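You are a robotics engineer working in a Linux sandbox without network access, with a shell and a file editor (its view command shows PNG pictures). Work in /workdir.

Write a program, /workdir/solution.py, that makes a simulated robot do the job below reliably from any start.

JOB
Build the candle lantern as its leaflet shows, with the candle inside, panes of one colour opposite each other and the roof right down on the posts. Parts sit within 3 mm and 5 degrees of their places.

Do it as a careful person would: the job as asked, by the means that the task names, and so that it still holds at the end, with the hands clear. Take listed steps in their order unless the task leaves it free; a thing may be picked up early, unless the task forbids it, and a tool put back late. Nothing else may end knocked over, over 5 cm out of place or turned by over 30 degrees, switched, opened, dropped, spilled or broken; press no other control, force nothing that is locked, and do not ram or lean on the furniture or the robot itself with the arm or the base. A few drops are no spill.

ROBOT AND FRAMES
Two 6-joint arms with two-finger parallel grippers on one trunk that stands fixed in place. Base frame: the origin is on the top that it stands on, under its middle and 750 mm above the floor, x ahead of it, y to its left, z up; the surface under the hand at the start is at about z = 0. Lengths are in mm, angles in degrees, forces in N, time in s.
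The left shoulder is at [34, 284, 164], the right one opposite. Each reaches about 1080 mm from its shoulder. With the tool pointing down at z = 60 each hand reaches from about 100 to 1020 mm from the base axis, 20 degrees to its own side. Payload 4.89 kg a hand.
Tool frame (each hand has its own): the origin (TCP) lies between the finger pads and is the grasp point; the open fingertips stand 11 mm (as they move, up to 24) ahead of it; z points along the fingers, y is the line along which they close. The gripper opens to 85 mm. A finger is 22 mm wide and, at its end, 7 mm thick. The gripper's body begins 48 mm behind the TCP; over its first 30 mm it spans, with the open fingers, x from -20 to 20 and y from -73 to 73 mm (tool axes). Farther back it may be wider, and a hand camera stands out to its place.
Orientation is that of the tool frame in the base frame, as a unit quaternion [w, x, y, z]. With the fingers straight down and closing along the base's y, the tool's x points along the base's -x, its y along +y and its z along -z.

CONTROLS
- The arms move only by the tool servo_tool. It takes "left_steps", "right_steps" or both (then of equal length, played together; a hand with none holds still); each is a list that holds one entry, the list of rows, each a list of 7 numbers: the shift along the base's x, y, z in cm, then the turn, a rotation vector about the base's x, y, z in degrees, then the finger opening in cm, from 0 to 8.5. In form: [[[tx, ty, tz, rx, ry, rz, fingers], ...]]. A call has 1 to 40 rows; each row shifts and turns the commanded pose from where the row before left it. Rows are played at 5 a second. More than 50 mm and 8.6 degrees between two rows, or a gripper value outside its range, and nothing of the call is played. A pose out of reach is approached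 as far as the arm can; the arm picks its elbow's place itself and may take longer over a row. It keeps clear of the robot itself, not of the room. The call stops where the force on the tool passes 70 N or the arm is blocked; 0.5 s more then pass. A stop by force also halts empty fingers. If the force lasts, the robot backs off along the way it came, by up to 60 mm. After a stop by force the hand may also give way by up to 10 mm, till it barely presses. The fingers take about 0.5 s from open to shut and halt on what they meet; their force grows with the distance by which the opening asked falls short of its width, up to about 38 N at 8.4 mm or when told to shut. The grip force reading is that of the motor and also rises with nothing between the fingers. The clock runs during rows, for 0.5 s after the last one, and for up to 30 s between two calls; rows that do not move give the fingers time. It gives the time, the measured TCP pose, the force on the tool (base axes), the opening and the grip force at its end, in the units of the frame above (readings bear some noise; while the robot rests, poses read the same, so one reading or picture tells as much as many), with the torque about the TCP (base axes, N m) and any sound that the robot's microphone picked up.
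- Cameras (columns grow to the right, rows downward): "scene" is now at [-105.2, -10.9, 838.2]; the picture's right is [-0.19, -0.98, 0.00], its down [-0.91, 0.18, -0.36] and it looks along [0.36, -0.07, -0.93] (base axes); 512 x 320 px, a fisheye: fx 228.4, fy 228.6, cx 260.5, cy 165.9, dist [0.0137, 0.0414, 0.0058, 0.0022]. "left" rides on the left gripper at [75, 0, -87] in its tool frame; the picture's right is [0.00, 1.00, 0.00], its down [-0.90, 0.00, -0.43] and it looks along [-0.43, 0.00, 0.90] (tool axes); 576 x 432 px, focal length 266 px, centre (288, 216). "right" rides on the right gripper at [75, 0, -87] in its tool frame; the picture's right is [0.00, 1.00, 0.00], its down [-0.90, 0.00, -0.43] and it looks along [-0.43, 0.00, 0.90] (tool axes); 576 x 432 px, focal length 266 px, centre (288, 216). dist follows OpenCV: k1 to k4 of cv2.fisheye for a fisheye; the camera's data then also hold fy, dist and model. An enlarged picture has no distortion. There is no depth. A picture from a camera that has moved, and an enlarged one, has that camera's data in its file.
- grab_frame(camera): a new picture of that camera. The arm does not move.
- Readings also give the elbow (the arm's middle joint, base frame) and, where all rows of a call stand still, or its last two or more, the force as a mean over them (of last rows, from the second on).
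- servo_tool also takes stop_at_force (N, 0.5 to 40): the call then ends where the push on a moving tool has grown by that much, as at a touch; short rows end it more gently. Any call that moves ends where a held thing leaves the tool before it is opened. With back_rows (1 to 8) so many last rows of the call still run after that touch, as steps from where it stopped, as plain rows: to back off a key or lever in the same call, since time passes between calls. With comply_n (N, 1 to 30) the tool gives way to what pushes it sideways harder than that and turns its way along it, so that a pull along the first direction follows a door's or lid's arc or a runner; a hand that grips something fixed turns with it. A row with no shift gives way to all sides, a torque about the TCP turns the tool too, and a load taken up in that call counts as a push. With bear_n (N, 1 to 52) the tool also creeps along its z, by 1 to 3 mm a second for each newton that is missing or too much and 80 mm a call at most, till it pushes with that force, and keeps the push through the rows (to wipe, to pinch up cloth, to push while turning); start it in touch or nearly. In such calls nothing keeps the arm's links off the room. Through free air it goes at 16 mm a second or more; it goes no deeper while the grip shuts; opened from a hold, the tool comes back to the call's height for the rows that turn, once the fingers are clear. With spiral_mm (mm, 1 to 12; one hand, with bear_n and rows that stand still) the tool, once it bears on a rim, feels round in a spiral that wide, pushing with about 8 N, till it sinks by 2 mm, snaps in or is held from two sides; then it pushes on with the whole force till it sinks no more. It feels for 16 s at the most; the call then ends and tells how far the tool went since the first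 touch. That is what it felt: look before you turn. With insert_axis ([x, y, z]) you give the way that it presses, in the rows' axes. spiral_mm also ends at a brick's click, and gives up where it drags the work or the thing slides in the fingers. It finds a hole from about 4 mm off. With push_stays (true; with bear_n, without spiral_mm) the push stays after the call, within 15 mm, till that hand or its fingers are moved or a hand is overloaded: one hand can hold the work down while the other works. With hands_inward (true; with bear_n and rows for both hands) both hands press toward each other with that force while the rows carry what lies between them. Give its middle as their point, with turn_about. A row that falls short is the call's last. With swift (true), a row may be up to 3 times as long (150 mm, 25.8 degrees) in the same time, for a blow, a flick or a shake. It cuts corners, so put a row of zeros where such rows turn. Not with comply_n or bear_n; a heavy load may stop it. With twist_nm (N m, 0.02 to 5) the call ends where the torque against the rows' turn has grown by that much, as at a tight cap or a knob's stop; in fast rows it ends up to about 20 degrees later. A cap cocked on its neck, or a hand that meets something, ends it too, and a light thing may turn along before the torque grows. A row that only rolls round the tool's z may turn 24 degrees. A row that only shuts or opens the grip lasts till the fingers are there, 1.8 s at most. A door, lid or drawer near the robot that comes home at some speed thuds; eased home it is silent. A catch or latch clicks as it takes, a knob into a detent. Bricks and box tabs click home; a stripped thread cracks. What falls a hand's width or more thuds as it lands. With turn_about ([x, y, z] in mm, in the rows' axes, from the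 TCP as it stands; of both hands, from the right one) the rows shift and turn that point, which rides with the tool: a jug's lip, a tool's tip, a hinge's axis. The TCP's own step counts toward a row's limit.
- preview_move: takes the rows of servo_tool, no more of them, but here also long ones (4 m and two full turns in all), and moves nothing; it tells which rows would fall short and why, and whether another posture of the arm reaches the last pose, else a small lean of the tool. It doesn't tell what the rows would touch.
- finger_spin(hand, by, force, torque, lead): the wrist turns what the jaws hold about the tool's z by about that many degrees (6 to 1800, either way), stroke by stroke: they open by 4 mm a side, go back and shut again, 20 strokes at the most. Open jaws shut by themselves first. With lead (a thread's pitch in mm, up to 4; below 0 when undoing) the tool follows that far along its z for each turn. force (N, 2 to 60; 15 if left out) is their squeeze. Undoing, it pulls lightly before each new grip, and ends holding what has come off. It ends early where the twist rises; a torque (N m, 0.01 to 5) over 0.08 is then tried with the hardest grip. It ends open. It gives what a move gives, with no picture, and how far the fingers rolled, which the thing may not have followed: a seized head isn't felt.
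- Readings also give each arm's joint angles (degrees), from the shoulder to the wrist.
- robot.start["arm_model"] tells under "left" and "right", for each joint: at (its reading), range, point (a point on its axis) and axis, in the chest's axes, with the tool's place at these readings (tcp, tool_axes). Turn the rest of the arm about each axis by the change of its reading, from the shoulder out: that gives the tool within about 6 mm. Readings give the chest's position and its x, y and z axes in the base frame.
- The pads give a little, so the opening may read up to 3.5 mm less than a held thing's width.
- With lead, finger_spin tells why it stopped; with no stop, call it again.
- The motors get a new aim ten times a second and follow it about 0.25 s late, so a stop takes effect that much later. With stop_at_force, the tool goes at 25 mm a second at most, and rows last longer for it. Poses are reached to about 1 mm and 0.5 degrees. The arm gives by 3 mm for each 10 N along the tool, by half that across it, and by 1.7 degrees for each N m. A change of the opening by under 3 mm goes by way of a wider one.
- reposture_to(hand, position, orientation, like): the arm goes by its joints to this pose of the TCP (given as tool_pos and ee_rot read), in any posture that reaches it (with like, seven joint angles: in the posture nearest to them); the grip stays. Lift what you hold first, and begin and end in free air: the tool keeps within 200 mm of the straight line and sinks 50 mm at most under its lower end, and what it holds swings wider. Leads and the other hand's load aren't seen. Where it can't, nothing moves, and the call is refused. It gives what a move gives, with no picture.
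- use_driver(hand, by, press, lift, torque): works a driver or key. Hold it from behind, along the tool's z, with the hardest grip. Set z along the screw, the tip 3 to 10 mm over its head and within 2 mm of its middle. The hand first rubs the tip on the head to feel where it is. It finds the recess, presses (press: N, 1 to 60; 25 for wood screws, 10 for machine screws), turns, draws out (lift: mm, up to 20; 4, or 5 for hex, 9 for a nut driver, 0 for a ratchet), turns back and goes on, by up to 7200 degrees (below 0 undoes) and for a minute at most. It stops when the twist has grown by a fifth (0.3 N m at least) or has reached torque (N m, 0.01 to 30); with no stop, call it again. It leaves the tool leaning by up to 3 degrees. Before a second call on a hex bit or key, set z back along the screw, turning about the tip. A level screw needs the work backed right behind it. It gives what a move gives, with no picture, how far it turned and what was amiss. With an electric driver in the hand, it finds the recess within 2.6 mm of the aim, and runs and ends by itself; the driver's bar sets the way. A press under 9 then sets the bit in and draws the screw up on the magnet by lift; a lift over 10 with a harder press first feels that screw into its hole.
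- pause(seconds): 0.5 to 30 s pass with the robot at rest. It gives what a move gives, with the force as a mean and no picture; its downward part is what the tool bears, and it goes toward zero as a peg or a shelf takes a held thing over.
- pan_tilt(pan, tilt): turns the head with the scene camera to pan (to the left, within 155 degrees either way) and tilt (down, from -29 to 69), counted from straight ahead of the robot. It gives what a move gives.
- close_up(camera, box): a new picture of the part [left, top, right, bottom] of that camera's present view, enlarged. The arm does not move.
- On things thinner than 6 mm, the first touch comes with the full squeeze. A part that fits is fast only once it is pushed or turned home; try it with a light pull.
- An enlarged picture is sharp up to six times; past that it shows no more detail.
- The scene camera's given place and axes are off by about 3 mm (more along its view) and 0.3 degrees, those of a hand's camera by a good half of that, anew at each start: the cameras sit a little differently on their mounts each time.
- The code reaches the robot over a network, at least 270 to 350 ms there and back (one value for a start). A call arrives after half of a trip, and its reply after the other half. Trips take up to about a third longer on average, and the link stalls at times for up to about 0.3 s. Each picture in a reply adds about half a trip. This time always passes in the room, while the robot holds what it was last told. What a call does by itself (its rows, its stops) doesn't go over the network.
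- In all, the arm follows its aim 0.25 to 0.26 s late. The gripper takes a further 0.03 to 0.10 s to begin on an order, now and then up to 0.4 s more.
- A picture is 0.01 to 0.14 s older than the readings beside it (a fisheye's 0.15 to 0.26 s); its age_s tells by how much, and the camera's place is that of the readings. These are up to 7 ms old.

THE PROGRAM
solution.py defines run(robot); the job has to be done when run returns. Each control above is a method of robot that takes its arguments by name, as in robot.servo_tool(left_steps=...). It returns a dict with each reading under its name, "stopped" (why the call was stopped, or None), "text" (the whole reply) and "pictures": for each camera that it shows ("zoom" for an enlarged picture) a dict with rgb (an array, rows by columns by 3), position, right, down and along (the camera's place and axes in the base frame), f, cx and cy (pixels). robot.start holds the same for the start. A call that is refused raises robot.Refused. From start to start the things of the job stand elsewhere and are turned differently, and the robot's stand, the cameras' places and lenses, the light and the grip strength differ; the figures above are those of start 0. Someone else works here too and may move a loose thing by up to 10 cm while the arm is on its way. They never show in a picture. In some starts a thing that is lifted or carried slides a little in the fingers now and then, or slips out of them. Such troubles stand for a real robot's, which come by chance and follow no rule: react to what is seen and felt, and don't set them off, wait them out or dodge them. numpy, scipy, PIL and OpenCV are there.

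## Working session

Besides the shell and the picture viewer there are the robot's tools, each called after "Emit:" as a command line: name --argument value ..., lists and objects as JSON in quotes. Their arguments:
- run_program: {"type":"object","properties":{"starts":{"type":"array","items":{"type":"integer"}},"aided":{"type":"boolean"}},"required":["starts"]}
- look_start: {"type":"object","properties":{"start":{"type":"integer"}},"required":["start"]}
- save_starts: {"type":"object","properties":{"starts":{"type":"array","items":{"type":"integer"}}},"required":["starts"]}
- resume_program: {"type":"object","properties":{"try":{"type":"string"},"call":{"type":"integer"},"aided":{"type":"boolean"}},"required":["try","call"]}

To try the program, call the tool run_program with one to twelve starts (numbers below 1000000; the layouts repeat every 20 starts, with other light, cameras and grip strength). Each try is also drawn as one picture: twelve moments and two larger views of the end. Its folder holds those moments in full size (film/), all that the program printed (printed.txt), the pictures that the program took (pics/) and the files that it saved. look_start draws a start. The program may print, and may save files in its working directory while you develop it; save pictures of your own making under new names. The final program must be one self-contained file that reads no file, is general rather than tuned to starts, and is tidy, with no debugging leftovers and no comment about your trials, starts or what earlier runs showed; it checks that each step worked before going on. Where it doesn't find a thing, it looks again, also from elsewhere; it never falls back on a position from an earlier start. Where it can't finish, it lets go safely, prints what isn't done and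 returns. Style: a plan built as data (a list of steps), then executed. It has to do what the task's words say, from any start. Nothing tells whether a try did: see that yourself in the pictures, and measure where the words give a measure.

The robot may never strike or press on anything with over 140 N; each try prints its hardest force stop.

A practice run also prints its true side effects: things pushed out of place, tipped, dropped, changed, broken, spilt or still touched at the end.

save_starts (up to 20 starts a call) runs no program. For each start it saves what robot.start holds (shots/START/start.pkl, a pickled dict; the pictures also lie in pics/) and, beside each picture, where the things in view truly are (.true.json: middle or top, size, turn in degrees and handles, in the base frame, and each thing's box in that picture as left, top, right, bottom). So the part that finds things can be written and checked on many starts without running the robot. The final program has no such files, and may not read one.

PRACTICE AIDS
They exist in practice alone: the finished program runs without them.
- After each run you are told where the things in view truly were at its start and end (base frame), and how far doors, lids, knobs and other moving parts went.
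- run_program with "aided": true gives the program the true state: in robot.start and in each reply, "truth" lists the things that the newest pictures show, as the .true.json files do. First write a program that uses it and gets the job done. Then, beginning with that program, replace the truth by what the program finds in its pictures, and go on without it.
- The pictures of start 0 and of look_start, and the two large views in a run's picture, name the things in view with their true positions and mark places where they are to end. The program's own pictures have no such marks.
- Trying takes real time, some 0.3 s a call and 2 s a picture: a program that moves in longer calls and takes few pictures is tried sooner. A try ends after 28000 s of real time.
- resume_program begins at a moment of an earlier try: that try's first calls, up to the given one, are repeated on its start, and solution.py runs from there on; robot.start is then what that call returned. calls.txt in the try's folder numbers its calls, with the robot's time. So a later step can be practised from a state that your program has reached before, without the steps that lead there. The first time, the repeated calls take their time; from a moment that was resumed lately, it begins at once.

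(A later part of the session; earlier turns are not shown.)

View /workdir/runs/042_start1031/film.png

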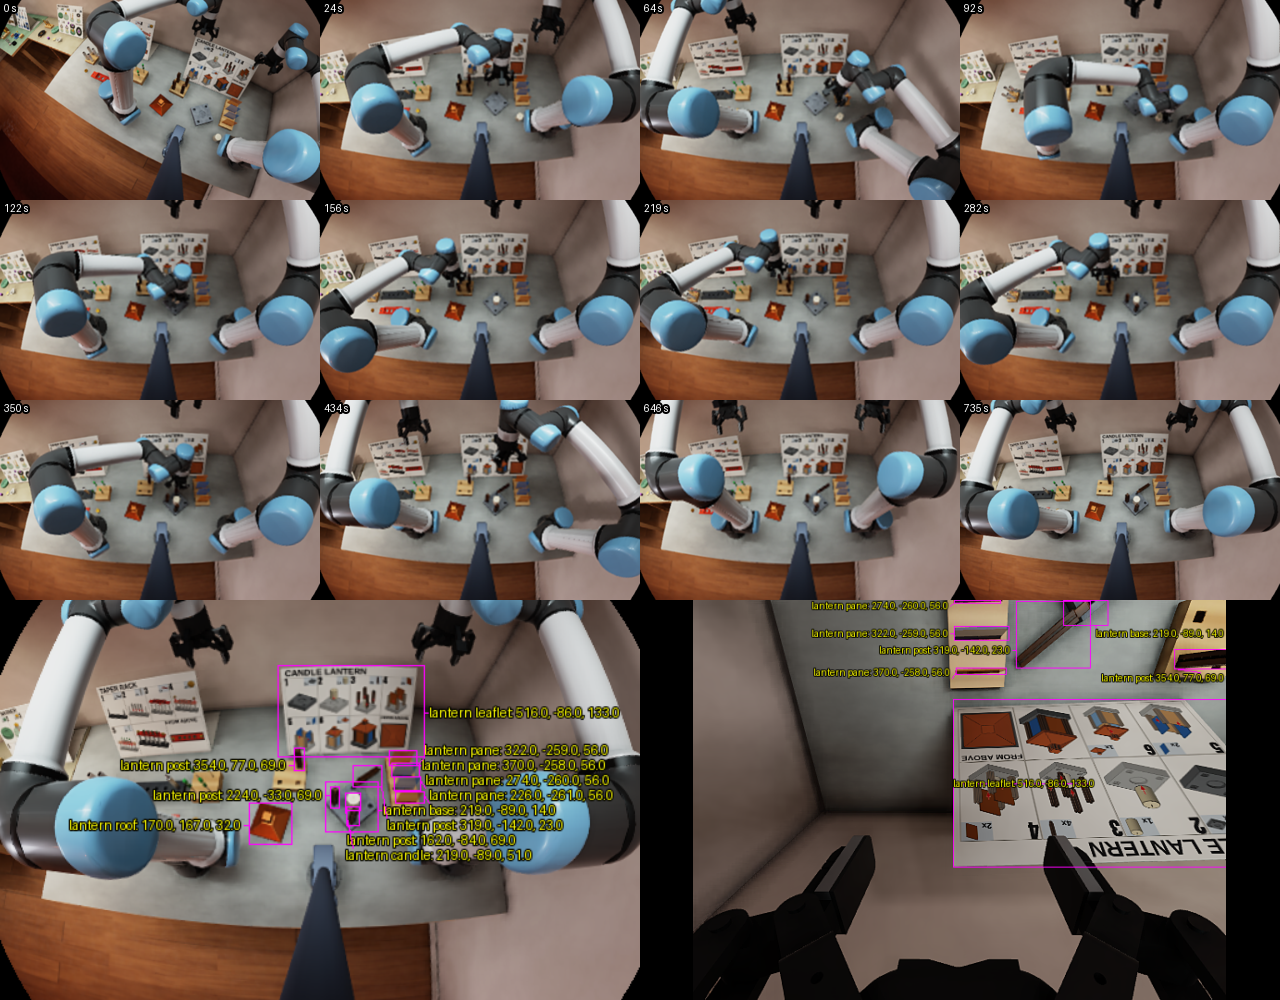

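```bash
cd /workdir && sed -n 420,900p solution.py
```

```text
UPPER_ARM, FOREARM, WRIST_OFFSET, WRIST_LINK, HAND_LENGTH = 425, 392, 134, 100, 242
# Balls along each link (count, radius): column, shoulder, upper arm, elbow, forearm, three wrist links.
LINKS = [(3, 66), (3, 60), (8, 50), (4, 60), (10, 42), (4, 42), (4, 42), (5, 42)]
LINK_OF_BALL = np.repeat(np.arange(len(LINKS)), [count for count, _ in LINKS])
SHOULDER, UPPER, FORE, WRIST, HAND = 1, 2, 4, 6, 8


def hand_balls(opening):
    """Rows of x, y, z and radius in the tool's axes: fingers, body and camera."""
    half, tip = opening / 2, fingertip(opening)
    finger = [(x, half + 4 + k, tip - 5 - 14 * k, 5 + k) for k in range(3) for x in (-6, 6)]
    finger += [(0, half + 18, tip - 48, 13), (0, half / 2 + 40, -55, 15), (0, 48, -76, 19), (0, 18, -72, 24)]
    mirrored = [(x, -y, z, radius) for x, y, z, radius in finger]
    return np.array(finger + mirrored + [(80, 0, -98, 30), (48, 0, -108, 24)], float)


def in_reach(robot, paths):
    """Whether the robot itself finds that its arms can take these poses, one after the other."""
    rows = {f"{arm.name}_steps": [arm.rows(poses)] for arm, poses in paths.items()}
    try:
        return "every row is in reach" in robot.preview_move(**rows)["text"]
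    except robot.Refused:
        return False


class Arm:
    """One arm: its readings, where its links are for a pose of the tool, and its moves."""

    def __init__(self, robot, name):
        self.robot, self.name = robot, name
        self.side = 1 if name == "left" else -1
        self.foot = np.add(robot.start["chest position"], robot.start["arm_model"][name]["point"][0])
        self.read(robot.start)
        self.aim, self.opening = self.pose, WIDE_OPEN
        self.mount, self.calibrated, self.in_doubt = CAMERA_MOUNT, False, False

    def read(self, reply):
        w, *xyz = reply[f"{self.name}_ee_rot"]
        self.pose = Pose(reply[f"{self.name}_tool_pos"], Rotation.from_quat([*xyz, w]).as_matrix())
        self.width = reply[f"{self.name}_grip_width"]

    def bearing(self, wrist):
        """Heading (radians) and reach of the arm with its wrist at this offset from the foot."""
        reach = np.sqrt(np.maximum(wrist[..., 0] ** 2 + wrist[..., 1] ** 2 - WRIST_OFFSET ** 2, 1))
        return np.arctan2(wrist[..., 1], wrist[..., 0]) + self.side * np.arctan2(WRIST_OFFSET, reach), reach

    def balls(self, poses, carried):
        """Centres (pose, ball, 3), radii and links of balls that cover the arm, and which poses it can take."""
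        p, R = np.array([pose.p for pose in poses]), np.array([pose.R for pose in poses])
        along = R[:, :, 2]
        wrist = p - HAND_LENGTH * along - self.foot
        heading, reach = self.bearing(wrist)
        ahead = np.stack([np.cos(heading), np.sin(heading), 0 * heading], -1)
        inward = -self.side * np.cross(Z, ahead)
        link = unit(np.cross(along, np.cross(Z, ahead)))
        end = wrist - WRIST_LINK * link - WRIST_OFFSET * inward
        span = length(end)
        pitch = np.arctan2(end[:, 2], (end * ahead).sum(-1)) + np.arccos(
            np.clip((UPPER_ARM ** 2 + span ** 2 - FOREARM ** 2) / (2 * UPPER_ARM * span), -1, 1))
        elbow = UPPER_ARM * (np.cos(pitch)[:, None] * ahead + np.sin(pitch)[:, None] * Z)
        possible = ((reach > 50) & (span > 130) & (span < 800) & (np.abs(heading) < 2.8)
                    & ((R[:, :, 0] * link).sum(-1) < 0.96) & (np.abs((along * inward).sum(-1)) < 0.9))
        ends = [(0 * end - 100 * Z, 0 * end + 15 * Z), (60 * inward, 150 * inward),
                (138 * inward + elbow * 0.14, 138 * inward + elbow), (elbow + 147 * inward, elbow + 15 * inward),
                (elbow + 7 * inward, end + 7 * inward), (end + 7 * inward, end + WRIST_OFFSET * inward),
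                (wrist - 115 * link, wrist + 10 * link), (wrist - 15 * along, wrist + 135 * along)]
        links = [self.foot + np.linspace(a, b, count, axis=1) for (a, b), (count, _) in zip(ends, LINKS)]
        centres = np.concatenate(links + [p[:, None] + carried[:, :3] @ R.transpose(0, 2, 1)], 1)
        radii = np.append([LINKS[k][1] for k in LINK_OF_BALL], carried[:, 3])
        return centres, radii, np.append(LINK_OF_BALL, [HAND] * len(carried)), possible

    def stance(self, pose):
        """Heading, reach, height, and the hand's yaw (from the heading), lean and roll."""
        heading, reach = self.bearing(pose(-HAND_LENGTH * Z) - self.foot)
        yaw, lean, roll = hand_angles(pose)
        return np.array([np.degrees(heading), reach, pose.p[2], wrap(yaw - np.degrees(heading)), lean, roll])

    def pose_in(self, stance):
        heading, reach, height, yaw, lean, roll = stance
        wrist = upright(*self.foot, heading)([reach, -self.side * WRIST_OFFSET, 0])
        pose = hand_pose(wrist, heading + yaw, lean, roll)
        return Pose(pose(HAND_LENGTH * Z), pose.R).at_height(height)

    def path(self, start, way, step=40.0, swing=7.5):
        """Poses through the way: straight over short stretches, else swinging round the foot."""
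        poses = []
        for goal in way:
            first, last = self.stance(start), self.stance(goal)
            straight = length((goal.p - start.p)[:2]) < 80

            def between(share):
                pose = self.pose_in(first + share * (last - first))
                return Pose(start.p + share * (goal.p - start.p), pose.R) if straight else pose

            samples = [between(share) for share in np.linspace(0, 1, 7)]
            need = max(max(length(b.p - a.p) / step, angle_between(a, b) / swing)
                       for a, b in zip(samples, samples[1:]))
            count = max(1, int(np.ceil(6 * need)))
            poses += [between(k / count) for k in range(1, count)] + [goal]
            start = goal
        return poses

    def rows(self, poses):
        return [[float(value) for value in (*(b.p - a.p) / 10, *turn_vector(b.R @ a.R.T), self.opening / 10)]
                for a, b in zip([self.aim] + poses, poses)]

    def reaches(self, way):
        return in_reach(self.robot, {self: self.path(self.aim, way, 80, 15)})

    def move(self, *way, step=40.0, rest=0, touch=None):
        """Goes the way. With touch (N) it tells whether it got through; any other stop is trouble."""
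        poses = self.path(self.aim, way, step)
        poses += [poses[-1] if poses else self.aim] * rest
        options = {"stop_at_force": touch} if touch else {}
        for first in range(0, len(poses), 40):
            stretch = poses[first:first + 40]
            reply = self.robot.servo_tool(**{f"{self.name}_steps": [self.rows(stretch)]}, **options)
            self.read(reply)
            if touch and "as much as was asked" in (reply["stopped"] or ""):
                played = self.path(self.aim, stretch, 0.5)
                self.aim = min(played, key=lambda pose: length(pose.p - self.pose.p))
                return False
            self.aim = stretch[-1]
            if reply["stopped"] or length(self.pose.p - self.aim.p) > 15:
                self.aim = self.pose
                raise Trouble(f"the {self.name} arm stopped short: {reply['stopped'] or 'out of reach'}")
        return True

    def settle(self, goal, step=40.0):
        """Goes to the goal and makes up for what the readings still lack."""
        self.move(goal, step=step, rest=3)
        for _ in range(2):
            if (length((self.pose([0 * Z, 90 * Z]) - goal([0 * Z, 90 * Z])) / [0.6, 0.6, 1.2]) < 1).all():
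                break
            self.aim = self.pose
            self.move(goal, rest=2)

    def set_fingers(self, opening):
        self.opening = opening
        self.move(rest=3)


# ---------------------------------------------------------------- room to move

CLUTTER_HEIGHT = 140        # whatever else is on the table may be this high, and twice that well beyond the kit
HALF_REACH = 540            # so much room is taken to be ahead of the robot
TRUNK = [Thing(Kind("trunk", (150, 60, 110), 180, [box("robot", 150, 60, 0, 110)]), upright(3, 0)),
         Thing(Kind("mast", (90, 40, 900), 180, [box("robot", 90, 40, 0, 300)]), upright(-65, 0))]
# Places for an idle arm: heading towards the other arm, reach, height.
RESTS = [(0, 400, 400), (-12, 400, 400), (-35, 400, 400), (0, 380, 620), (20, 380, 620), (40, 380, 620),
         (55, 330, 660)]
# Where the robot itself is in the way of a straight lift, the lift leans to one of these sides.
SLANTS = [turn(Z * angle) @ X * 60 for angle in range(0, 360, 45)]


def least_gap(centres, radii, other_centres, other_radii):
    gaps = length(centres[:, :, None] - other_centres[:, None]) - radii[:, None] - other_radii
    return gaps.min((1, 2))


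@dataclass(eq=False)
class Leg:
    """Poses of one arm that lie close together, as above a part and at it."""
    arm: Arm
    poses: list
    carried: np.ndarray
    cost: float = 0
    floor: float = CLUTTER_HEIGHT
    part: Thing = None
    note: object = None
    lift: tuple = None          # its start, its height and the balls of the loaded hand


class Room:
    """What is known to be free, and ways through it."""

    def __init__(self, robot):
        self.robot = robot
        self.arms = left, right = [Arm(robot, "left"), Arm(robot, "right")]
        self.base, block, rack = Thing(BASE), Thing(BLOCK), Thing(RACK)
        self.kit = [self.base, block, rack, Thing(CANDLE), Thing(ROOF)]
        self.kit += [Thing(POST, seat, block) for seat in BLOCK_SOCKETS]
        self.kit += [Thing(PANE, seat, rack) for seat in RACK_SLOTS]
        centres, radii = zip(*(arm.balls([arm.pose], hand_balls(arm.opening))[:2] for arm in self.arms))
        centres, radii = np.hstack(centres)[0], np.hstack(radii)
        self.front = max(HALF_REACH, (centres[:, 0] + radii).max())
        self.sides = [min(right.foot[1] - 120, (centres[:, 1] - radii).min() - 10),
                      max(left.foot[1] + 120, (centres[:, 1] + radii).max() + 10)]

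    @property
    def things(self):
        return [thing for thing in self.kit if thing.found]

    def held(self, arm):
        return next((thing for thing in self.kit if thing.on is arm), None)

    def nearest_foot(self, thing):
        """The level vector to the thing from the nearer of the arms' feet."""
        return min(((thing.pose.p - arm.foot) * [1, 1, 0] for arm in self.arms), key=length)

    def other(self, arm):
        return self.arms[arm is self.arms[0]]

    @staticmethod
    def rests(arm):
        return [arm.aim] + [arm.pose_in([-arm.side * heading, reach, z, 0, 0, 0]) for heading, reach, z in RESTS]

    def carried(self, arm):
        """Balls of the hand as it is now, with what it holds."""
        held = self.held(arm)
        return self.hand_with(held.kind, held.place) if held else hand_balls(arm.opening)

    def now(self, arm):
        """What a way for this arm has to allow for: its loaded hand and the other arm's pose."""
        return self.carried(arm), self.other(arm).aim

    @staticmethod
    def hand_with(kind, place):
        balls = kind.balls()
        return np.vstack([hand_balls(kind.width), np.column_stack([place(balls[:, :3]), balls[:, 3]])])

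    def gaps(self, arm, poses, carried, floor=CLUTTER_HEIGHT, ignore=None):
        """For each pose the spare room (mm) to the surroundings, and that to the arm itself."""
        centres, radii, link, possible = arm.balls(poses, carried)
        far = max([thing.pose.p[0] for thing in self.things if not thing.on], default=0)
        x, y, z = np.moveaxis(centres, -1, 0)
        ground = np.select([link <= UPPER, link <= WRIST], [-100, CLUTTER_HEIGHT], floor)
        gaps = [max(self.front, far + 150) - x, y - self.sides[0] - 8, self.sides[1] - y - 8,
                z - ground - CLUTTER_HEIGHT * np.clip((x - far - 120) / 100, 0, 1)]
        gaps += [part.distance(centres) - 8 for part in TRUNK]
        gaps += [thing.distance(centres) - np.where((link > SHOULDER) & (radii > 20), 8, 1)
                 for thing in self.things if thing is not ignore and not isinstance(thing.on, Arm)]
        own = [least_gap(centres[:, near], radii[near], centres[:, far], radii[far]) - spare for near, far, spare
               in ((link <= UPPER, link >= WRIST, 10), (link == FORE, link == HAND, 0))]
        return np.where(possible, [(np.min(gaps, 0) - radii).min(1), np.min(own, 0)], -100)

    def gaps_between(self, arm, poses, carried, other_pose):
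        other = self.other(arm)
        return least_gap(*arm.balls(poses, carried)[:2], *other.balls([other_pose], self.carried(other))[:2]) - 5

    def routes(self, arm, start, goal, carried, other_pose, ignore=None):
        """Clear ways from start to goal. Those that keep well off the robot come first."""
        def gaps(poses):
            outer, own = self.gaps(arm, poses, carried, ignore=ignore)
            return np.array([outer, np.minimum(own, self.gaps_between(arm, poses, carried, other_pose))])

        ends = gaps([start, goal])
        if ends[:, 1].min() < 0:
            return
        needed = np.minimum(ends.min(1) - 1, [0, 30])
        first, last = arm.stance(start), arm.stance(goal)
        top = max(first[2], last[2])
        ways = itertools.chain(
            [[]], ([start.at_height(z), goal.at_height(z)] for z in (top, top + 60)),
            ([arm.pose_in([at[0], reach, max(top, 280) + rise, *(first[3:] + last[3:]) / 2]) for at in stops]
             for rise in (0, 150) for reach in (450, 380, 520) for stops in ([(first + last) / 2], [first, last])),
            ([rest] for rest in self.rests(arm)[1:4]))
        tight = []
        for way in ways:
            spare = gaps(arm.path(start, way + [goal])).min(1)
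            if (spare >= needed).all():
                yield way + [goal]
            elif (spare >= np.minimum(needed, 0)).all():
                tight.append(way + [goal])
        yield from tight

    def route(self, *ends_and_surroundings):
        return next(self.routes(*ends_and_surroundings), None)

    def tops(self, arm, start, height, carried, other_pose, ignore=None):
        """The upper ends of clear straight ways between the start and that height, the upright one first."""
        @cache
        def spare(top):
            poses = arm.path(start, [top], 20)
            outer, own = self.gaps(arm, poses, carried, 0, ignore).min(1)
            return min(own, self.gaps_between(arm, poses, carried, other_pose).min(), own if top is plumb else outer)

        plumb = start.at_height(max(height, start.p[2]))
        if spare(plumb) >= 0:
            yield plumb
        yield from (top for top in sorted(map(plumb.shifted, SLANTS), key=spare, reverse=True) if spare(top) >= 0)

    def above(self, arm, pose, height):
        """A pose at that height to go down from to this one."""
        return next(self.tops(arm, pose, height, *self.now(arm)), pose.at_height(height))

    def rise(self, arm, *heights):
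        """Takes the hand up to the first of the heights that has a clear way, else to the last."""
        tops = (top for height in heights for top in self.tops(arm, arm.aim, height, *self.now(arm)))
        least = arm.aim.at_height(max(heights[-1], arm.aim.p[2]))
        arm.move(next((top for top in tops if arm.reaches([top])), least), step=25)

    def go_if_clear(self, arm, goal):
        way = next(filter(arm.reaches, self.routes(arm, arm.aim, goal, *self.now(arm))), None)
        return way is not None and arm.move(*way, rest=3)

    def travel(self, arm, goal):
        if not self.go_if_clear(arm, goal):
            raise Trouble(f"no clear way for the {arm.name} arm")

    def spread(self, heading, reach, z, lean):
        """Takes both arms to this stance, as far as there is a clear way."""
        goals = {arm: arm.pose_in([-arm.side * heading, reach, z, 0, lean, 0]) for arm in self.arms}
        for arm in self.arms * 2:
            if arm.aim is not goals[arm]:
                self.go_if_clear(arm, goals[arm])

    def clearing(self, arm, rest):
        """The way by which this arm steps aside, if it has to, and then the other's way to its rest; or None."""
        other = self.other(arm)
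        if rest is other.aim:
            return [], []
        for aside in self.rests(arm):
            second = self.route(other, other.aim, rest, self.carried(other), aside)
            first = [] if aside is arm.aim else second and self.route(arm, arm.aim, aside, *self.now(arm))
            if second and first is not None:
                return first, second
        return None

    def accepts(self, leg, first, second):
        """Whether there is a way to the leg after this clearing, and the robot itself finds it in reach."""
        arm, other = leg.arm, self.other(leg.arm)
        aside, rest = (first or [arm.aim])[-1], (second or [other.aim])[-1]
        third = self.route(arm, aside, leg.poses[0], hand_balls(0), rest)
        if third is None:
            return False
        first, second = arm.path(arm.aim, first, 300, 60), other.path(other.aim, second, 300, 60)
        third = arm.path(aside, third + leg.poses[1:], 150, 45)
        return in_reach(self.robot, {arm: first + [aside] * len(second) + third,
                                     other: [other.aim] * len(first) + second + [rest] * len(third)})

    def joins(self, legs, rest):
        """Whether the loaded hand has a clear way up from each leg and over to the next."""
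        legs = [leg for leg in legs if leg.lift]
        tops = [next(self.tops(leg.arm, *leg.lift, rest, leg.part), None) for leg in legs]
        return all(tops) and all(self.route(leg.arm, start, goal, leg.lift[-1], rest, leg.part)
                                 for leg, start, goal in zip(legs, tops, tops[1:]))

    def choose(self, options):
        """Of these tuples of legs the cheapest that has room, and the clearing for it; or None."""
        rests = {self.other(arm): [pose for pose in self.rests(arm) if pose is arm.aim
                                   or self.gaps(arm, [pose], self.carried(arm))[0, 0] >= 0] for arm in self.arms}

        @cache
        def prices(leg):
            """What it costs to be short of room, for each rest of the other arm."""
            outer, own = self.gaps(leg.arm, leg.poses, leg.carried, leg.floor, leg.part).min(1)
            found = np.full(len(rests[leg.arm]), np.inf)
            for k, rest in enumerate(rests[leg.arm] if min(outer, own) >= 0 else []):
                spare = min(own, self.gaps_between(leg.arm, leg.poses, leg.carried, rest).min())
                if spare >= 0:
                    found[k] = max(0, 40 - spare) + max(0, 4 - outer) + 1.5 * k
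            return found

        clearing = cache(self.clearing)
        accepted = cache(lambda leg, rest: clearing(leg.arm, rest) and self.accepts(leg, *clearing(leg.arm, rest)))
        queue = [(sum(leg.cost for leg in legs), index, -1) for index, legs in enumerate(options)]
        heapq.heapify(queue)
        while queue:
            cost, index, k = heapq.heappop(queue)
            legs = options[index]
            arm = legs[0].arm
            if k < 0:
                if all(np.isfinite(prices(leg)).any() for leg in legs):
                    for k, price in enumerate(sum(prices(leg) for leg in legs)):
                        if np.isfinite(price):
                            heapq.heappush(queue, (cost + price, index, k))
            elif all(accepted(leg, rests[arm][k]) for leg in legs) and self.joins(legs, rests[arm][k]):
                return legs, *clearing(arm, rests[arm][k])
        return None

    def arrange(self, options):
        """Chooses among the tuples of legs and gets the other arm out of the way. Gives the legs, or None."""
        choice = self.choose(options)
        if options and not choice:
            self.spread(*RESTS[0], 0)
            choice = self.choose(options)
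        if not choice:
            return None
        legs, *ways = choice
        for arm, way in zip((legs[0].arm, self.other(legs[0].arm)), ways):
            if way:
                arm.move(*way, rest=3)
        return legs


# ---------------------------------------------------------------- searching the table

CELL = 4.0
TABLE_X, TABLE_Y = np.arange(-160, 680, CELL), np.arange(-920, 760, CELL)


def ramp(values, none, full):
    return np.clip((values - none) / (full - none), 0, 1)


def tints(view):
    """For each tint, how well each pixel has it, against the picture's middling colour."""
    mixes = cv2.GaussianBlur(view.logs, (0, 0), 0.8) @ np.array([BRIGHT, WARM, RED], np.float32).T
    lit = mixes[::4, ::4][mixes[::4, ::4, 0] > np.log(60)]
    bright, warm, red = np.moveaxis(mixes - (np.median(lit, 0) if len(lit) else 0), -1, 0)
    patch = int(view.f * 45 / view.camera.p[2]) | 1
    around = cv2.blur(bright, (patch, patch))
    level = cv2.resize(cv2.medianBlur(bright[::patch // 2, ::patch // 2].copy(), 5), bright.shape[::-1])
    return {"slate": ramp(warm, -0.07, -0.14) * ramp(warm, -0.45, -0.3),
            "spot": ramp(around - bright, 0.05, 0.4) * ramp(warm, 0.3, 0.1),
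            "wood": ramp(warm, 0.15, 0.3) * ramp(red, 0.65, 0.45) * ramp(bright, -1.1, -0.7),
            "wax": ramp(bright - level, 0.05, 0.3) * ramp(np.abs(warm - 0.08), 0.3, 0.15),
            "dark": ramp(bright, -0.4, -0.9) * ramp(warm, 0.1, 0.3) * ramp(warm, 1.1, 0.9),
            "copper": ramp(red, 0.3, 0.55) * ramp(warm, 0.7, 1.0),
            "bright": bright, "warm": warm}


class Chart:
    """Views laid on level planes over the table, to find things roughly."""

    def __init__(self):
        self.views, self.layers = [], {}

    def add(self, view, arms, held=()):
        """Takes in the view, but for the parts of it that show the robot and what it holds."""
        clear = np.ones(view.size[::-1], np.float32)
        held = [thing for thing in held if view.camera.inverse()(thing.corners)[:, 2].min() > 5]
        for thing in TRUNK + view.hand + held:
            for solid in thing.kind.solids:
                pixels = np.clip(view.project(thing.pose(solid.corners)), -5000, 5000)
                cv2.fillConvexPoly(clear, cv2.convexHull(pixels.astype(np.int32)), 0)
        for arm in arms:
            centres, radii, link, _ = arm.balls([arm.pose], hand_balls(arm.width))
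            depths = view.camera.inverse()(centres[0])[:, 2]
            for pixel, radius, depth in zip(view.project(centres[0]), radii, depths):
                if depth > 180:
                    cv2.circle(clear, tuple(pixel.astype(int)), int(view.f * (radius + 5) / depth), 0, -1)
        self.views.append((view, tints(view), clear))
        self.layers = {}

    def layer(self, tint, z):
        """The mean of the tint on the plane at that height, and by how many views each cell is seen."""
        if (tint, z) not in self.layers:
            total, count = np.zeros((2, len(TABLE_X), len(TABLE_Y)), np.float32)
            for view, shades, clear in self.views:
                lens = np.array([[view.f, 0, view.centre[0]], [0, view.f, view.centre[1]], [0, 0, 1]])
                corner = np.array([TABLE_X[0], TABLE_Y[0], z]) - view.camera.p
                warp = lens @ view.camera.R.T @ np.column_stack([CELL * Y, CELL * X, corner])
                shade, seen = (cv2.warpPerspective(image, warp, total.shape[::-1], flags=cv2.INTER_LINEAR
                                                   | cv2.WARP_INVERSE_MAP) for image in (shades[tint] * clear, clear))
                total, count = total + shade, count + seen
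            self.layers[tint, z] = (total + 0.03) / (count + 0.1), count
        return self.layers[tint, z]

    def places(self, signs, yaws, within=None, count=3):
        """The likeliest poses, with their scores, of something with these signs; within a range of a point."""
        logs = {}
        for name, points in signs.items():
            for z in {round(point[2]) for point in points}:
                shown = self.layer(name.split()[-1], z)[0]
                logs[name, z] = np.log(0.1 + 0.9 * (1 - shown if name.startswith("no ") else shown))
        best, best_yaw = np.zeros((2, len(TABLE_X), len(TABLE_Y)), np.float32)
        for yaw in yaws:
            total = sum(np.roll(logs[name, round(z)], (-round(x / CELL), -round(y / CELL)), (0, 1)) / len(points)
                        for name, points in signs.items() for x, y, z in upright(0, 0, 0, yaw)(points))
            score = np.exp(total / len(signs))
            best_yaw[score > best], best = yaw, np.maximum(score, best)
        cells = np.dstack(np.meshgrid(TABLE_X, TABLE_Y, indexing="ij"))
        best[(cells[..., 0] < -30) | (cells[..., 0] > 600)] = 0
        if within:
            best[length(cells - within[0][:2]) > within[1]] = 0
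        best, found = cv2.GaussianBlur(best, (0, 0), 0.6), []
        for _ in range(count):
            peak = np.unravel_index(best.argmax(), best.shape)
            found.append((upright(*cells[peak], 0, best_yaw[peak]), best[peak]))
            best[length(cells - cells[peak]) < 45] = 0
        return found

    def open_to(self, start, side):
        """How far the table is seen to go on from y = start to that side, up to the crease at a wall."""
        bright, count = self.layer("bright", 0)
        band = (TABLE_X > 100) & (TABLE_X < 400)
        level = np.ma.median(np.ma.array(bright, mask=count < 0.5)[band], axis=0).filled(np.nan)
        crease = np.minimum(np.roll(level, 6), np.roll(level, -6)) - level
        ends = TABLE_Y[~(crease < 0.3) & ((TABLE_Y - start) * side > 0)]
```

```bash
cd /workdir && sed -n 900,1390p solution.py
```

```text
        ends = TABLE_Y[~(crease < 0.3) & ((TABLE_Y - start) * side > 0)]
        return min(ends, key=abs, default=start)

    def warmth(self, pane):
        """The middling warmth of a pane's colour, over all views of its face."""
        points = pane.pose([(x, 0, z) for x in (-24, -8, 8, 24) for z in (30, 45, 60, 75, 88)])
        values = []
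        for view, shades, clear in self.views:
            pixels = view.project(points)
            u, v = pixels[view.shows(pixels)].round().astype(int).T
            face = abs(unit(pane.middle - view.camera.p) @ pane.pose.R[:, 1])
            values += list(shades["warm"][v, u][clear[v, u] > 0]) * int(face * 10)
        return np.median(values) if values else np.nan


def signs_of(subject, things):
    """The signs of a thing together with those of what stands on it."""
    riders, signs = [thing for thing in things if thing.on is subject], {}
    for name, points in subject.kind.signs.items():
        for point in points:
            if all(length((rider.place.p - point)[:2]) > 8 for rider in riders):
                signs.setdefault(name, []).append(point)
    for rider in riders:
        for name, points in rider.kind.signs.items():
            signs.setdefault(name, []).extend(rider.place(points))
    return signs


# ---------------------------------------------------------------- keeping track of the things

# So much of a thing's outline has to be where it should be: to find it, to follow it, to follow it in the hand,
# and to feel for a lost pane, which shows little from afar.
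SEEN, SURE, HELD, GLIMPSED = 0.65, 0.55, 0.45, 0.35
# Stances to look over the table from, one after the other: heading towards the other arm, reach, height, lean.
LOOKOUTS = [(0, 404, 430, 28), (-12, 400, 400, 0), (-35, 400, 430, 28), (0, 440, 500, 40)]
# Views of the base that settle how a camera sits on its hand: yaws to choose from, distance, offset in the picture.
MOUNT_VIEWS = [((0, 15, -15), 270, 0), ((75, 60, 45, 90, 30), 270, 0.25), ((-75, -60, -45, -90, -30), 270, 0.25),
               ((0, 15, -15), 250, -0.35)]


def on_table(thing, span):
    """Spans for the fit of a thing that can only slide and turn where it stands; a roof may sit high on the posts."""
    return [span, span, 4 if thing.kind is ROOF and thing.on else 0, 0, 0, 0 if thing.kind is CANDLE else span]


def merit(found):
    return found.support * min(1, len(found.edges.points) / 24) if found.edges else 0


class Eyes:
    """Keeps the room's things where the cameras show them."""

    def __init__(self, room):
        self.room, self.robot = room, room.robot

    def look(self, arm, *things):
        """A view from the hand, enlarged on these things."""
        if not things:
            return View(self.robot.grab_frame(camera=arm.name)["pictures"][arm.name], arm)
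        whole = View(self.robot.start["pictures"][arm.name], arm)
        corners = [thing.corners for thing in self.room.things if thing in things or thing.on in things]
        pixels = np.clip(whole.project(np.vstack(corners)), 0, whole.size)
        half = whole.size / 2 * np.clip(((np.ptp(pixels, axis=0) + 40) / whole.size).max(), 0.4, 1)
        middle = np.clip((pixels.min(0) + pixels.max(0)) / 2, half, whole.size - half)
        frame = [int(value) for value in (*(middle - half), *(middle + half))]
        return View(self.robot.close_up(camera=arm.name, box=frame)["pictures"]["zoom"], arm)

    def overview(self):
        """The middle of the head camera's view, which shows the table."""
        return View(self.robot.close_up(camera="scene", box=[156, 50, 356, 250])["pictures"]["zoom"])

    def survey(self, wanted):
        """Finds what stands on the table, looking from more and more places until the wanted things are found."""
        room, chart = self.room, Chart()
        self.robot.pan_tilt(pan=0, tilt=69)
        for lookout in LOOKOUTS:
            room.spread(*lookout)
            held = [room.held(arm) for arm in room.arms if room.held(arm)]
            for view in [self.look(arm) for arm in room.arms] + [self.overview()]:
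                chart.add(view, room.arms, held)
            if lookout is LOOKOUTS[0] and not room.things:
                room.sides = [side * max(side * y, side * chart.open_to(side * 400, side))
                              for y, side in zip(room.sides, (-1, 1))]
            missing = [thing for thing in room.kit if not thing.on and not self.locate(thing, chart) and wanted(thing)]
            if not missing and self.tell_colours(chart):
                return
        raise Trouble(f"cannot find the {missing[0].kind.name}" if missing else "cannot tell the panes' colours")

    def locate(self, thing, chart):
        """Puts the thing where the chart's views show it, and tells whether they do."""
        kept, room = thing.place, self.room
        others = [other for other in room.things if other is not thing and not other.on]

        def seen_at(holder, place, span):
            thing.on, thing.place = holder, place
            if not holder and any(other.distance(thing.middle) < 0 for other in others):
                return Fit(place)
            fits = [fit(view, room.things, thing, on_table(thing, span)) for view, *_ in chart.views]
            return max(fits, key=lambda one: merit(one) + 0.25 * (merit(one) > SEEN and bool(one.edges.view.hand)))

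        guesses = [(holder, seat, 5, chance) for (holder, seat), chance in thing.chances.items() if holder and not kept]
        if thing.kind not in (POST, PANE):
            # Of the turns that look alike, only the one nearest to its last keeps a holder's seats told apart.
            signs, symmetry = signs_of(thing, room.kit), thing.kind.symmetry
            yaws = wrap(np.arange(0, symmetry, 6), symmetry) + (kept.yaw if kept else 0)
            guesses += [(None, pose, 12, score) for pose, score in chart.places(signs, yaws, kept and (kept.p, 140))]
            if kept:
                guesses += [(None, kept, 4, score + 0.05) for _, score in chart.places(signs, yaws[:1], (kept.p, 8), 1)]
        sights = [(seen_at(holder, place, span), score, holder, place) for holder, place, span, score in guesses]
        least = GLIMPSED if thing.kind is PANE else SEEN
        sights = [(merit(found) + score, holder, place if holder else found.pose)
                  for found, score, holder, place in sights if merit(found) > least and score > 0.4]
        _, thing.on, thing.place = max(sights, key=lambda sight: sight[0], default=(0, None, kept))
        if kept and length(thing.place.p - kept.p) < 10 and angle_between(thing.place, kept) < 7:
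            thing.place = kept      # from afar this is no move, and it may have been measured from close by
        return bool(sights)

    def tell_colours(self, chart):
        """The two warmer of the panes are the amber ones. Tells whether the colours are known."""
        panes = [thing for thing in self.room.kit if thing.kind is PANE]
        if not panes[0].colour:
            warmth = np.array([chart.warmth(pane) for pane in panes])
            if not np.diff(np.sort(warmth))[1] > 0.2 or np.isnan(warmth).any():
                return False
            for pane, value in zip(panes, warmth):
                pane.colour = "amber" if value > np.median(warmth) else "blue"
        return True

    def track(self, view, thing):
        """Measures anew where the thing stands."""
        near, far = (fit(view, self.room.things, thing, on_table(thing, span)) for span in (2, 11))
        found = far if far.support > near.support + 0.08 else near
        if found.support < SURE:
            raise Trouble(f"the {thing.kind.name} is not where it was")
        thing.pose = found.pose

    def confirm(self, view, thing):
        """Makes sure, from too close to measure well, that the thing has stayed where it was."""
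        found = fit(view, self.room.things, thing, on_table(thing, 2))
        if found.support < 0.3 or length((found.pose.p - thing.pose.p)[:2]) > 3.5:
            raise Trouble(f"the {thing.kind.name} has moved")

    def follow_slide(self, view, part):
        """Measures how far the held part has slid along the fingers since it was taken."""
        arm, kept, fits, flat = part.on, part.place, [], part.kind is ROOF
        for slide in range(0, 37, 6):
            part.place = kept.at_height(part.taken + slide)
            fits.append(fit(view, self.room.things, part, [2 * flat, 0, 3.5, 0, 0, 0], arm.pose, ends=not flat))
        # What shows through a pane may be clearer than its own end, so there the shortest likely slide counts.
        enough = max(one.contrast for one in fits) * (0.65 if part.kind is PANE else 1)
        found = next(one for one in fits if one.contrast >= enough)
        slide = arm.pose.inverse()(found.pose.p)[2] - part.taken
        part.place = kept.at_height(part.taken + slide * (slide > 1.5)) if found.support > HELD else kept

    def follow_shift(self, view, part):
        """Measures how far the held part has shifted along the fingers' pads."""
        found = fit(view, self.room.things, part, [5, 0, 0, 0, 0, 0], ends=part.kind is PANE)
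        if found.support > HELD and length(found.pose.p - part.pose.p) > 1:
            part.pose = found.pose

    def calibrate(self, arm):
        """Finds how the camera sits on the hand, if it can view the base from several sides."""
        room, base, views = self.room, self.room.base, []
        for yaws, distance, offset in MOUNT_VIEWS:
            target = CAMERA_MOUNT(unit(np.array([offset, -0.12, 1])) * distance)
            options = []
            for (i, yaw), (j, lean) in itertools.product(enumerate(yaws), enumerate((15, 5, 25, 35))):
                pose = hand_pose(base.pose(28 * Z), yaw, lean) * Pose(-target)
                cost = 2 * i + 3 * j + 0.03 * abs(arm.stance(pose)[1] - 420)
                options.append([Leg(arm, [pose], hand_balls(WIDE_OPEN), cost)])
            for leg in room.arrange(options) or []:
                room.travel(arm, leg.poses[0])
                views.append(self.look(arm, base))
        if len(views) < 3:
            return
        for spans in ([10, 10, 5, 0, 0, 6], on_table(base, 2)):
            for view in views:
                view.camera = view.tool * arm.mount
            fits = [fit(view, room.things, base, spans) for view in views]
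            fits = [found for found in fits if found.support > SURE]
            if len(fits) < 3:
                raise Trouble("the base is not where it was")
            arm.mount, base.place = adjust_mount(CAMERA_MOUNT, fits)
        arm.calibrated = True


# ---------------------------------------------------------------- taking and placing

LOOK_HEIGHT = 185           # of the tool, at the least, to look at a part
CLEAR_HEIGHT = 360          # of the tool, to be above all that stands on the table
FIRST_LIFT = 25             # after which a part is looked at in the fingers
# Where a part does not go into its seat it is tried so far aside: along and across the fingers' pads.
PROBES = [(0, 0), (1.5, 0), (-1.5, 0), (0, 1.5), (0, -1.5), (3, 0), (-3, 0)]
LONG_SLIDE = 10             # a part that has slid so far in the fingers is taken anew
DRAW = 38                   # by so much a holder may be drawn away from an arm's foot
ATTEMPTS = 6


class Jam(Trouble):
    """A part does not go into its seat."""


def carry_height(hold):
    """Of the tool, so that the part's foot is clear of the posts and of all else on the table."""
    return CLUTTER_HEIGHT + 16 + hold.p[2]


def looking(pose):
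    """The pose of the tool from which it looks at a part before going down to this one."""
    return pose.at_height(max(LOOK_HEIGHT, pose.p[2] + 70))


def holds_on(kind):
    """Poses of the tool on a part of this kind, each with its cost."""
    return [(hand_pose(Z * (kind.grip_height + rise + abs(lean) * (0.2 if kind is ROOF else 0)), 0, lean),
             abs(lean) * (1 if lean > 0 else 1.5) + rise)
            for lean, rise in itertools.product(range(-32, kind.most_lean + 1, 8), kind.rises)]


def legs_to(arm, part, holder, seats, hold, cost=0):
    """Legs down to the part in each of these seats, from each side; their notes are seat and hold."""
    legs, height = [], carry_height(hold)
    hand, loaded = hand_balls(part.kind.opening), Room.hand_with(part.kind, hold.inverse())
    for seat, yaw in itertools.product(seats, range(0, 360, part.kind.symmetry)):
        place = seat * upright(0, 0, 0, yaw)
        pose = Thing(part.kind, place, holder).pose * hold
        _, reach, _, twist, _, _ = arm.stance(pose)
        if abs(hand_angles(pose)[0]) < 125:
            poses = [pose.at_height(height), looking(pose), pose.shifted(40 * Z), pose.shifted(-2 * Z)]
            strain = 0.05 * abs(hand_angles(pose)[0]) + 0.03 * abs(twist) + 0.05 * abs(reach - 420)
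            legs.append(Leg(arm, poses, hand, cost + strain, 2, part, (place, hold),
                            (pose.shifted(FIRST_LIFT * Z), height, loaded)))
    return legs


def gripped(arm, kind):
    return max(kind.width - 3.5, 1.2) < arm.width < kind.width + 2.5


class Builder:
    """Carries out the steps of the plan."""

    def __init__(self, robot):
        self.robot, self.room = robot, Room(robot)
        self.eyes, self.base = Eyes(self.room), self.room.base
        self.built = []
        self.homes = {}             # where a holder stood before it was drawn out
        self.origin = None          # holder and seat that the part in hand came from

    @contextmanager
    def reported(self, what):
        """Trouble ends the block and is printed."""
        try:
            yield
        except (Trouble, self.robot.Refused) as trouble:
            print(f"{what}: {trouble}")

    def carry_out(self, step):
        for attempt in range(ATTEMPTS):
            with self.reported(step.text):
                if attempt or not self.built:
                    self.take_stock()
                return self.transfer(step)
        raise Trouble(f"it failed {ATTEMPTS} times")

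    def take_stock(self):
        """Takes the hands up and finds where everything is."""
        for arm in self.room.arms:
            self.back_off(arm)
        needed = [part.on or part for part in self.room.kit if part.kind.width and part not in self.built]
        self.eyes.survey(lambda thing: thing is self.base or thing in needed)
        for arm in self.room.arms:
            if (arm.in_doubt or not arm.calibrated) and not self.room.held(arm):
                arm.in_doubt = False
                self.eyes.calibrate(arm)

    def back_off(self, arm):
        """Takes the hand up, clear of the table's things, and notes if it has lost its part."""
        part = self.room.held(arm)
        least = carry_height(part.place.inverse()) if part else LOOK_HEIGHT
        self.room.rise(arm, CLEAR_HEIGHT, least)
        if part and not gripped(arm, part.kind):
            part.on = part.place = None
        if not self.room.held(arm):
            arm.opening = WIDE_OPEN

    def transfer(self, step):
        """Brings a part into its seat: the one in hand, else the one that is hardest to reach."""
        room = self.room
        seats = [seat for seat in step.seats if all(length(seat.p - part.place.p) > 1 for part in self.built)]
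        parts = [part for part in room.kit if (part.kind, part.colour) == (step.kind, step.colour)
                 and part not in self.built]
        part = min(parts, key=lambda one: 0 if one.on in (self.base, *room.arms) else length(room.nearest_foot(one)))
        legs = room.arrange(self.options(part, seats))
        if not legs:
            self.draw_out(part)
            raise Trouble("no arm had room for it")
        arm = legs[0].arm
        if part.on is not arm:
            self.take(arm, part, *legs[0].note)
            self.lift(arm, part)
        try:
            self.put(arm, part, self.base, legs[-1].note[0])
        except Jam:
            arm.in_doubt = True
            self.put(arm, part, *self.origin)
            raise
        self.check(arm, part)
        self.built.append(part)

    def takes(self, part):
        """For each arm and hold, the legs to the part where it stands."""
        for arm, (hold, cost) in itertools.product(self.room.arms, holds_on(part.kind)):
            if arm.calibrated:
                yield arm, hold, legs_to(arm, part, part.on, [part.place], hold, cost)

    def options(self, part, seats):
        """Legs to take the part, unless it is in hand, and to put it into one of the seats."""
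        if isinstance(part.on, Arm):
            return [[leg] for leg in legs_to(part.on, part, self.base, seats, part.place.inverse())]
        return [pair for arm, hold, legs in self.takes(part)
                for pair in itertools.product(legs, legs_to(arm, part, self.base, seats, hold))]

    def draw_out(self, part):
        """Slides the part's block or rack a little away from the arm's foot, with another part as a handle."""
        room, holder = self.room, part.on
        if holder in (None, self.base, *room.arms):
            return
        stroke = DRAW - length(holder.place.p - self.homes.setdefault(holder, holder.place.p))
        outline = holder.pose(border(*holder.kind.size[:2], 10) + rectangle(*holder.kind.size[:2], 10))
        others = [thing for thing in room.things if holder not in (thing, thing.on)]
        shifts = [turn(Z * angle) @ unit(room.nearest_foot(part)) * stroke for angle in (0, 25, -25, 50, -50)]
        shifts = [shift for shift in shifts if all(other.distance(outline + shift).min() > 4 for other in others)]
        if stroke < 6 or not shifts:
            return
        handles = [thing for thing in room.things if thing.on is holder and thing is not part]
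        for leg in room.arrange([[leg] for one in handles for *_, legs in self.takes(one) for leg in legs]) or []:
            self.take(leg.arm, leg.part, *leg.note)
            start = leg.arm.pose.p
            try:
                leg.arm.move(leg.arm.aim.shifted(shifts[0]), step=3, touch=22)
            finally:
                holder.place = holder.place.shifted((leg.arm.pose.p - start) * [1, 1, 0])
                self.release(leg.arm, leg.part, *self.origin)

    @staticmethod
    def lower(arm, goal):
        """Goes down through what should be free air, feeling for anything in the way."""
        if not arm.move(goal, step=5, touch=8):
            raise Trouble(f"the {arm.name} hand met something on its way down")
        arm.settle(goal)

    def take(self, arm, part, place, hold):
        kind, source = part.kind, (part.on, part.place)
        holder = part if kind is ROOF else part.on or part
        part.place, arm.opening = place, WIDE_OPEN
        self.room.travel(arm, looking(part.pose * hold))
        self.eyes.track(self.eyes.look(arm, holder), holder)
        arm.opening = kind.opening
        for rise in (45, 0):
            self.lower(arm, (part.pose * hold).shifted(rise * Z))
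            self.eyes.confirm(self.eyes.look(arm, holder), holder)
        arm.set_fingers(0)
        if not gripped(arm, kind):
            arm.set_fingers(kind.opening)
            part.on = part.place = None
            part.chances[source] = part.chances.get(source, 1) - 0.5
            raise Trouble(f"the fingers missed the {kind.name}")
        grip = part.pose.inverse() * arm.pose       # the fingers centre the part and square it up
        self.origin = part.on, part.place
        part.on, part.place = arm, hand_pose(grip.p * [1, 0, 1], 0, hand_angles(grip)[1]).inverse()
        part.taken, part.chances = part.place.p[2], {source: 1}

    def lift(self, arm, part):
        """Eases the part off its seat and makes sure that it has come along."""
        arm.move(arm.aim.shifted(FIRST_LIFT * Z), step=10, rest=2)
        self.inspect(arm, part)
        if part.slide > LONG_SLIDE:
            self.set_down(arm, part, *self.origin)
            raise Trouble(f"the {part.kind.name} slid in the fingers")

    def inspect(self, arm, part, *in_sight, sideways=False):
        """Measures where the held part is in the fingers, and where the things in sight are."""
        if not gripped(arm, part.kind):
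            raise Trouble(f"the {part.kind.name} has left the fingers")
        view = self.eyes.look(arm, part, *in_sight)
        (self.eyes.follow_shift if sideways else self.eyes.follow_slide)(view, part)
        for thing in in_sight:
            self.eyes.track(view, thing)

    def put(self, arm, part, holder, seat):
        kind = part.kind
        depth = holder and holder.kind.depth or kind.depth
        in_sight = [holder] if holder and kind is not ROOF else []

        def goal():
            return Thing(kind, seat, holder).pose * part.place.inverse()

        height = carry_height(part.place.inverse())
        self.room.rise(arm, height)
        part.chances[holder, seat] = 1
        self.room.travel(arm, self.room.above(arm, goal().shifted(FIRST_LIFT * Z), height))
        self.inspect(arm, part, *in_sight)
        for probe in PROBES:
            self.lower(arm, goal().shifted((depth + 15) * Z))
            self.inspect(arm, part, *in_sight, sideways=any(probe))
            short = self.insert(arm, part, goal().shifted(turn(Z * hand_angles(goal())[0]) @ [*probe, 0]), depth)
            if not holder or short < np.clip(0.55 * depth, 3.5, 25):
                return self.release(arm, part, holder, seat)
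            if depth + 1 < short < depth + 10:      # it bears on the seat's rim, so it has slid
                part.place = part.place.shifted((short - depth) * Z)
            arm.move(arm.aim.shifted(12 * Z), step=6)
        raise Jam(f"the {kind.name} does not go into its seat")

    @staticmethod
    def insert(arm, part, goal, depth):
        """Lowers the held part until it bears, and tells how far short of the goal that is."""
        if arm.move(goal.shifted((depth + 4) * Z), step=2, touch=6):
            arm.settle(arm.aim)
            stages = [(depth - 7, 1.5, 8 if part.kind is PANE else 14), (5, 5, 12), (-10 - part.slide, 1.5, 10)]
            if all(arm.move(goal.shifted(rise * Z), step=step, touch=force)
                   for rise, step, force in stages if rise < arm.aim.p[2] - goal.p[2]):
                raise Trouble(f"the {part.kind.name} found nothing to bear on")
        return arm.pose.p[2] - goal.p[2]

    def set_down(self, arm, part, holder=None, seat=None):
        """Lowers the part straight down until it bears, and lets go."""
        arm.move(arm.aim.shifted(-(part.pose.p[2] + 4) * Z), step=2.5, touch=6)
        self.release(arm, part, holder, seat)

    @staticmethod
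    def release(arm, part, holder, seat):
        arm.set_fingers(part.kind.opening)
        part.on, part.place = holder, seat
        arm.move(arm.aim.shifted(50 * Z), step=15)
        arm.opening = WIDE_OPEN
        arm.move(arm.aim.at_height(max(LOOK_HEIGHT + 15, arm.aim.p[2] + 25)), rest=3)

    def check(self, arm, part):
        """Looks from above the lantern whether the part sits in its place."""
        self.room.go_if_clear(arm, arm.aim.shifted((self.base.pose.p - part.pose.p) * [1, 1, 0]))
        view = self.eyes.look(arm, self.base)
        if part.kind is not ROOF:
            self.eyes.track(view, self.base)
        found = fit(view, self.room.things, part, [2, 2, 8, 0, 0, 0])
        if found.support < 0.45:
            raise Trouble(f"the {part.kind.name} is not seen in its place")
        if found.pose.p[2] - part.pose.p[2] > max(4, part.kind.depth / 3):
            raise Trouble(f"the {part.kind.name} is not right down")

    def withdraw(self):
        """Puts back what is still in hand, or else sets it down, and takes the hands clear."""
        def put_back(arm, part):
            self.put(arm, part, *self.origin)

        for arm, way in itertools.product(self.room.arms, (put_back, self.set_down)):
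            with self.reported(f"Clearing the {arm.name} hand"):
                self.back_off(arm)
                if self.room.held(arm):
                    way(arm, self.room.held(arm))
        with self.reported("Parking the arms"):
            self.room.spread(*RESTS[0], 0)


# ---------------------------------------------------------------- the plan

@dataclass
class Step:
    text: str
    kind: Kind
    seats: list             # in the base's axes; any free one will do
    colour: str = ""


PLAN = [Step("candle into the round recess", CANDLE, [RECESS]),
        *(Step(f"post {n} into a corner socket", POST, BASE_SOCKETS) for n in (1, 2, 3, 4)),
        *(Step(f"amber pane {n} between the posts", PANE, GROOVES[0::2], "amber") for n in (1, 2)),
        *(Step(f"blue pane {n} between the posts", PANE, GROOVES[1::2], "blue") for n in (1, 2)),
        Step("roof down on the posts", ROOF, [POST_TOPS])]


def run(robot):
    builder, steps = Builder(robot), list(PLAN)
    try:
        while steps:
            builder.carry_out(steps[0])
            steps.pop(0)
        print("The lantern is built.")
    except Trouble as trouble:
        print(f"Giving up, as {trouble}. Not done: " + "; ".join(step.text for step in steps))
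    builder.withdraw()
```

```bash
cd /workdir && cat /tmp/sheet.py; python3 /tmp/sheet.py 042_start1031 3 210 214 219 225 237 249 262 280 286
```

```text
import sys,glob
from PIL import Image, ImageDraw
run=sys.argv[1]; names=sys.argv[3:]; cols=int(sys.argv[2])
W,H=400,300
im=Image.new('RGB',(W*cols,H*((len(names)+cols-1)//cols)))
for i,n in enumerate(names):
    f=glob.glob(f'runs/{run}/pics/{n}_*.png')[0]
    p=Image.open(f).convert('RGB').resize((W,H)); ImageDraw.Draw(p).text((4,4),n,fill=(255,255,0)); im.paste(p,(W*(i%cols),H*(i//cols)))
im.save('/tmp/sheet.png')
```

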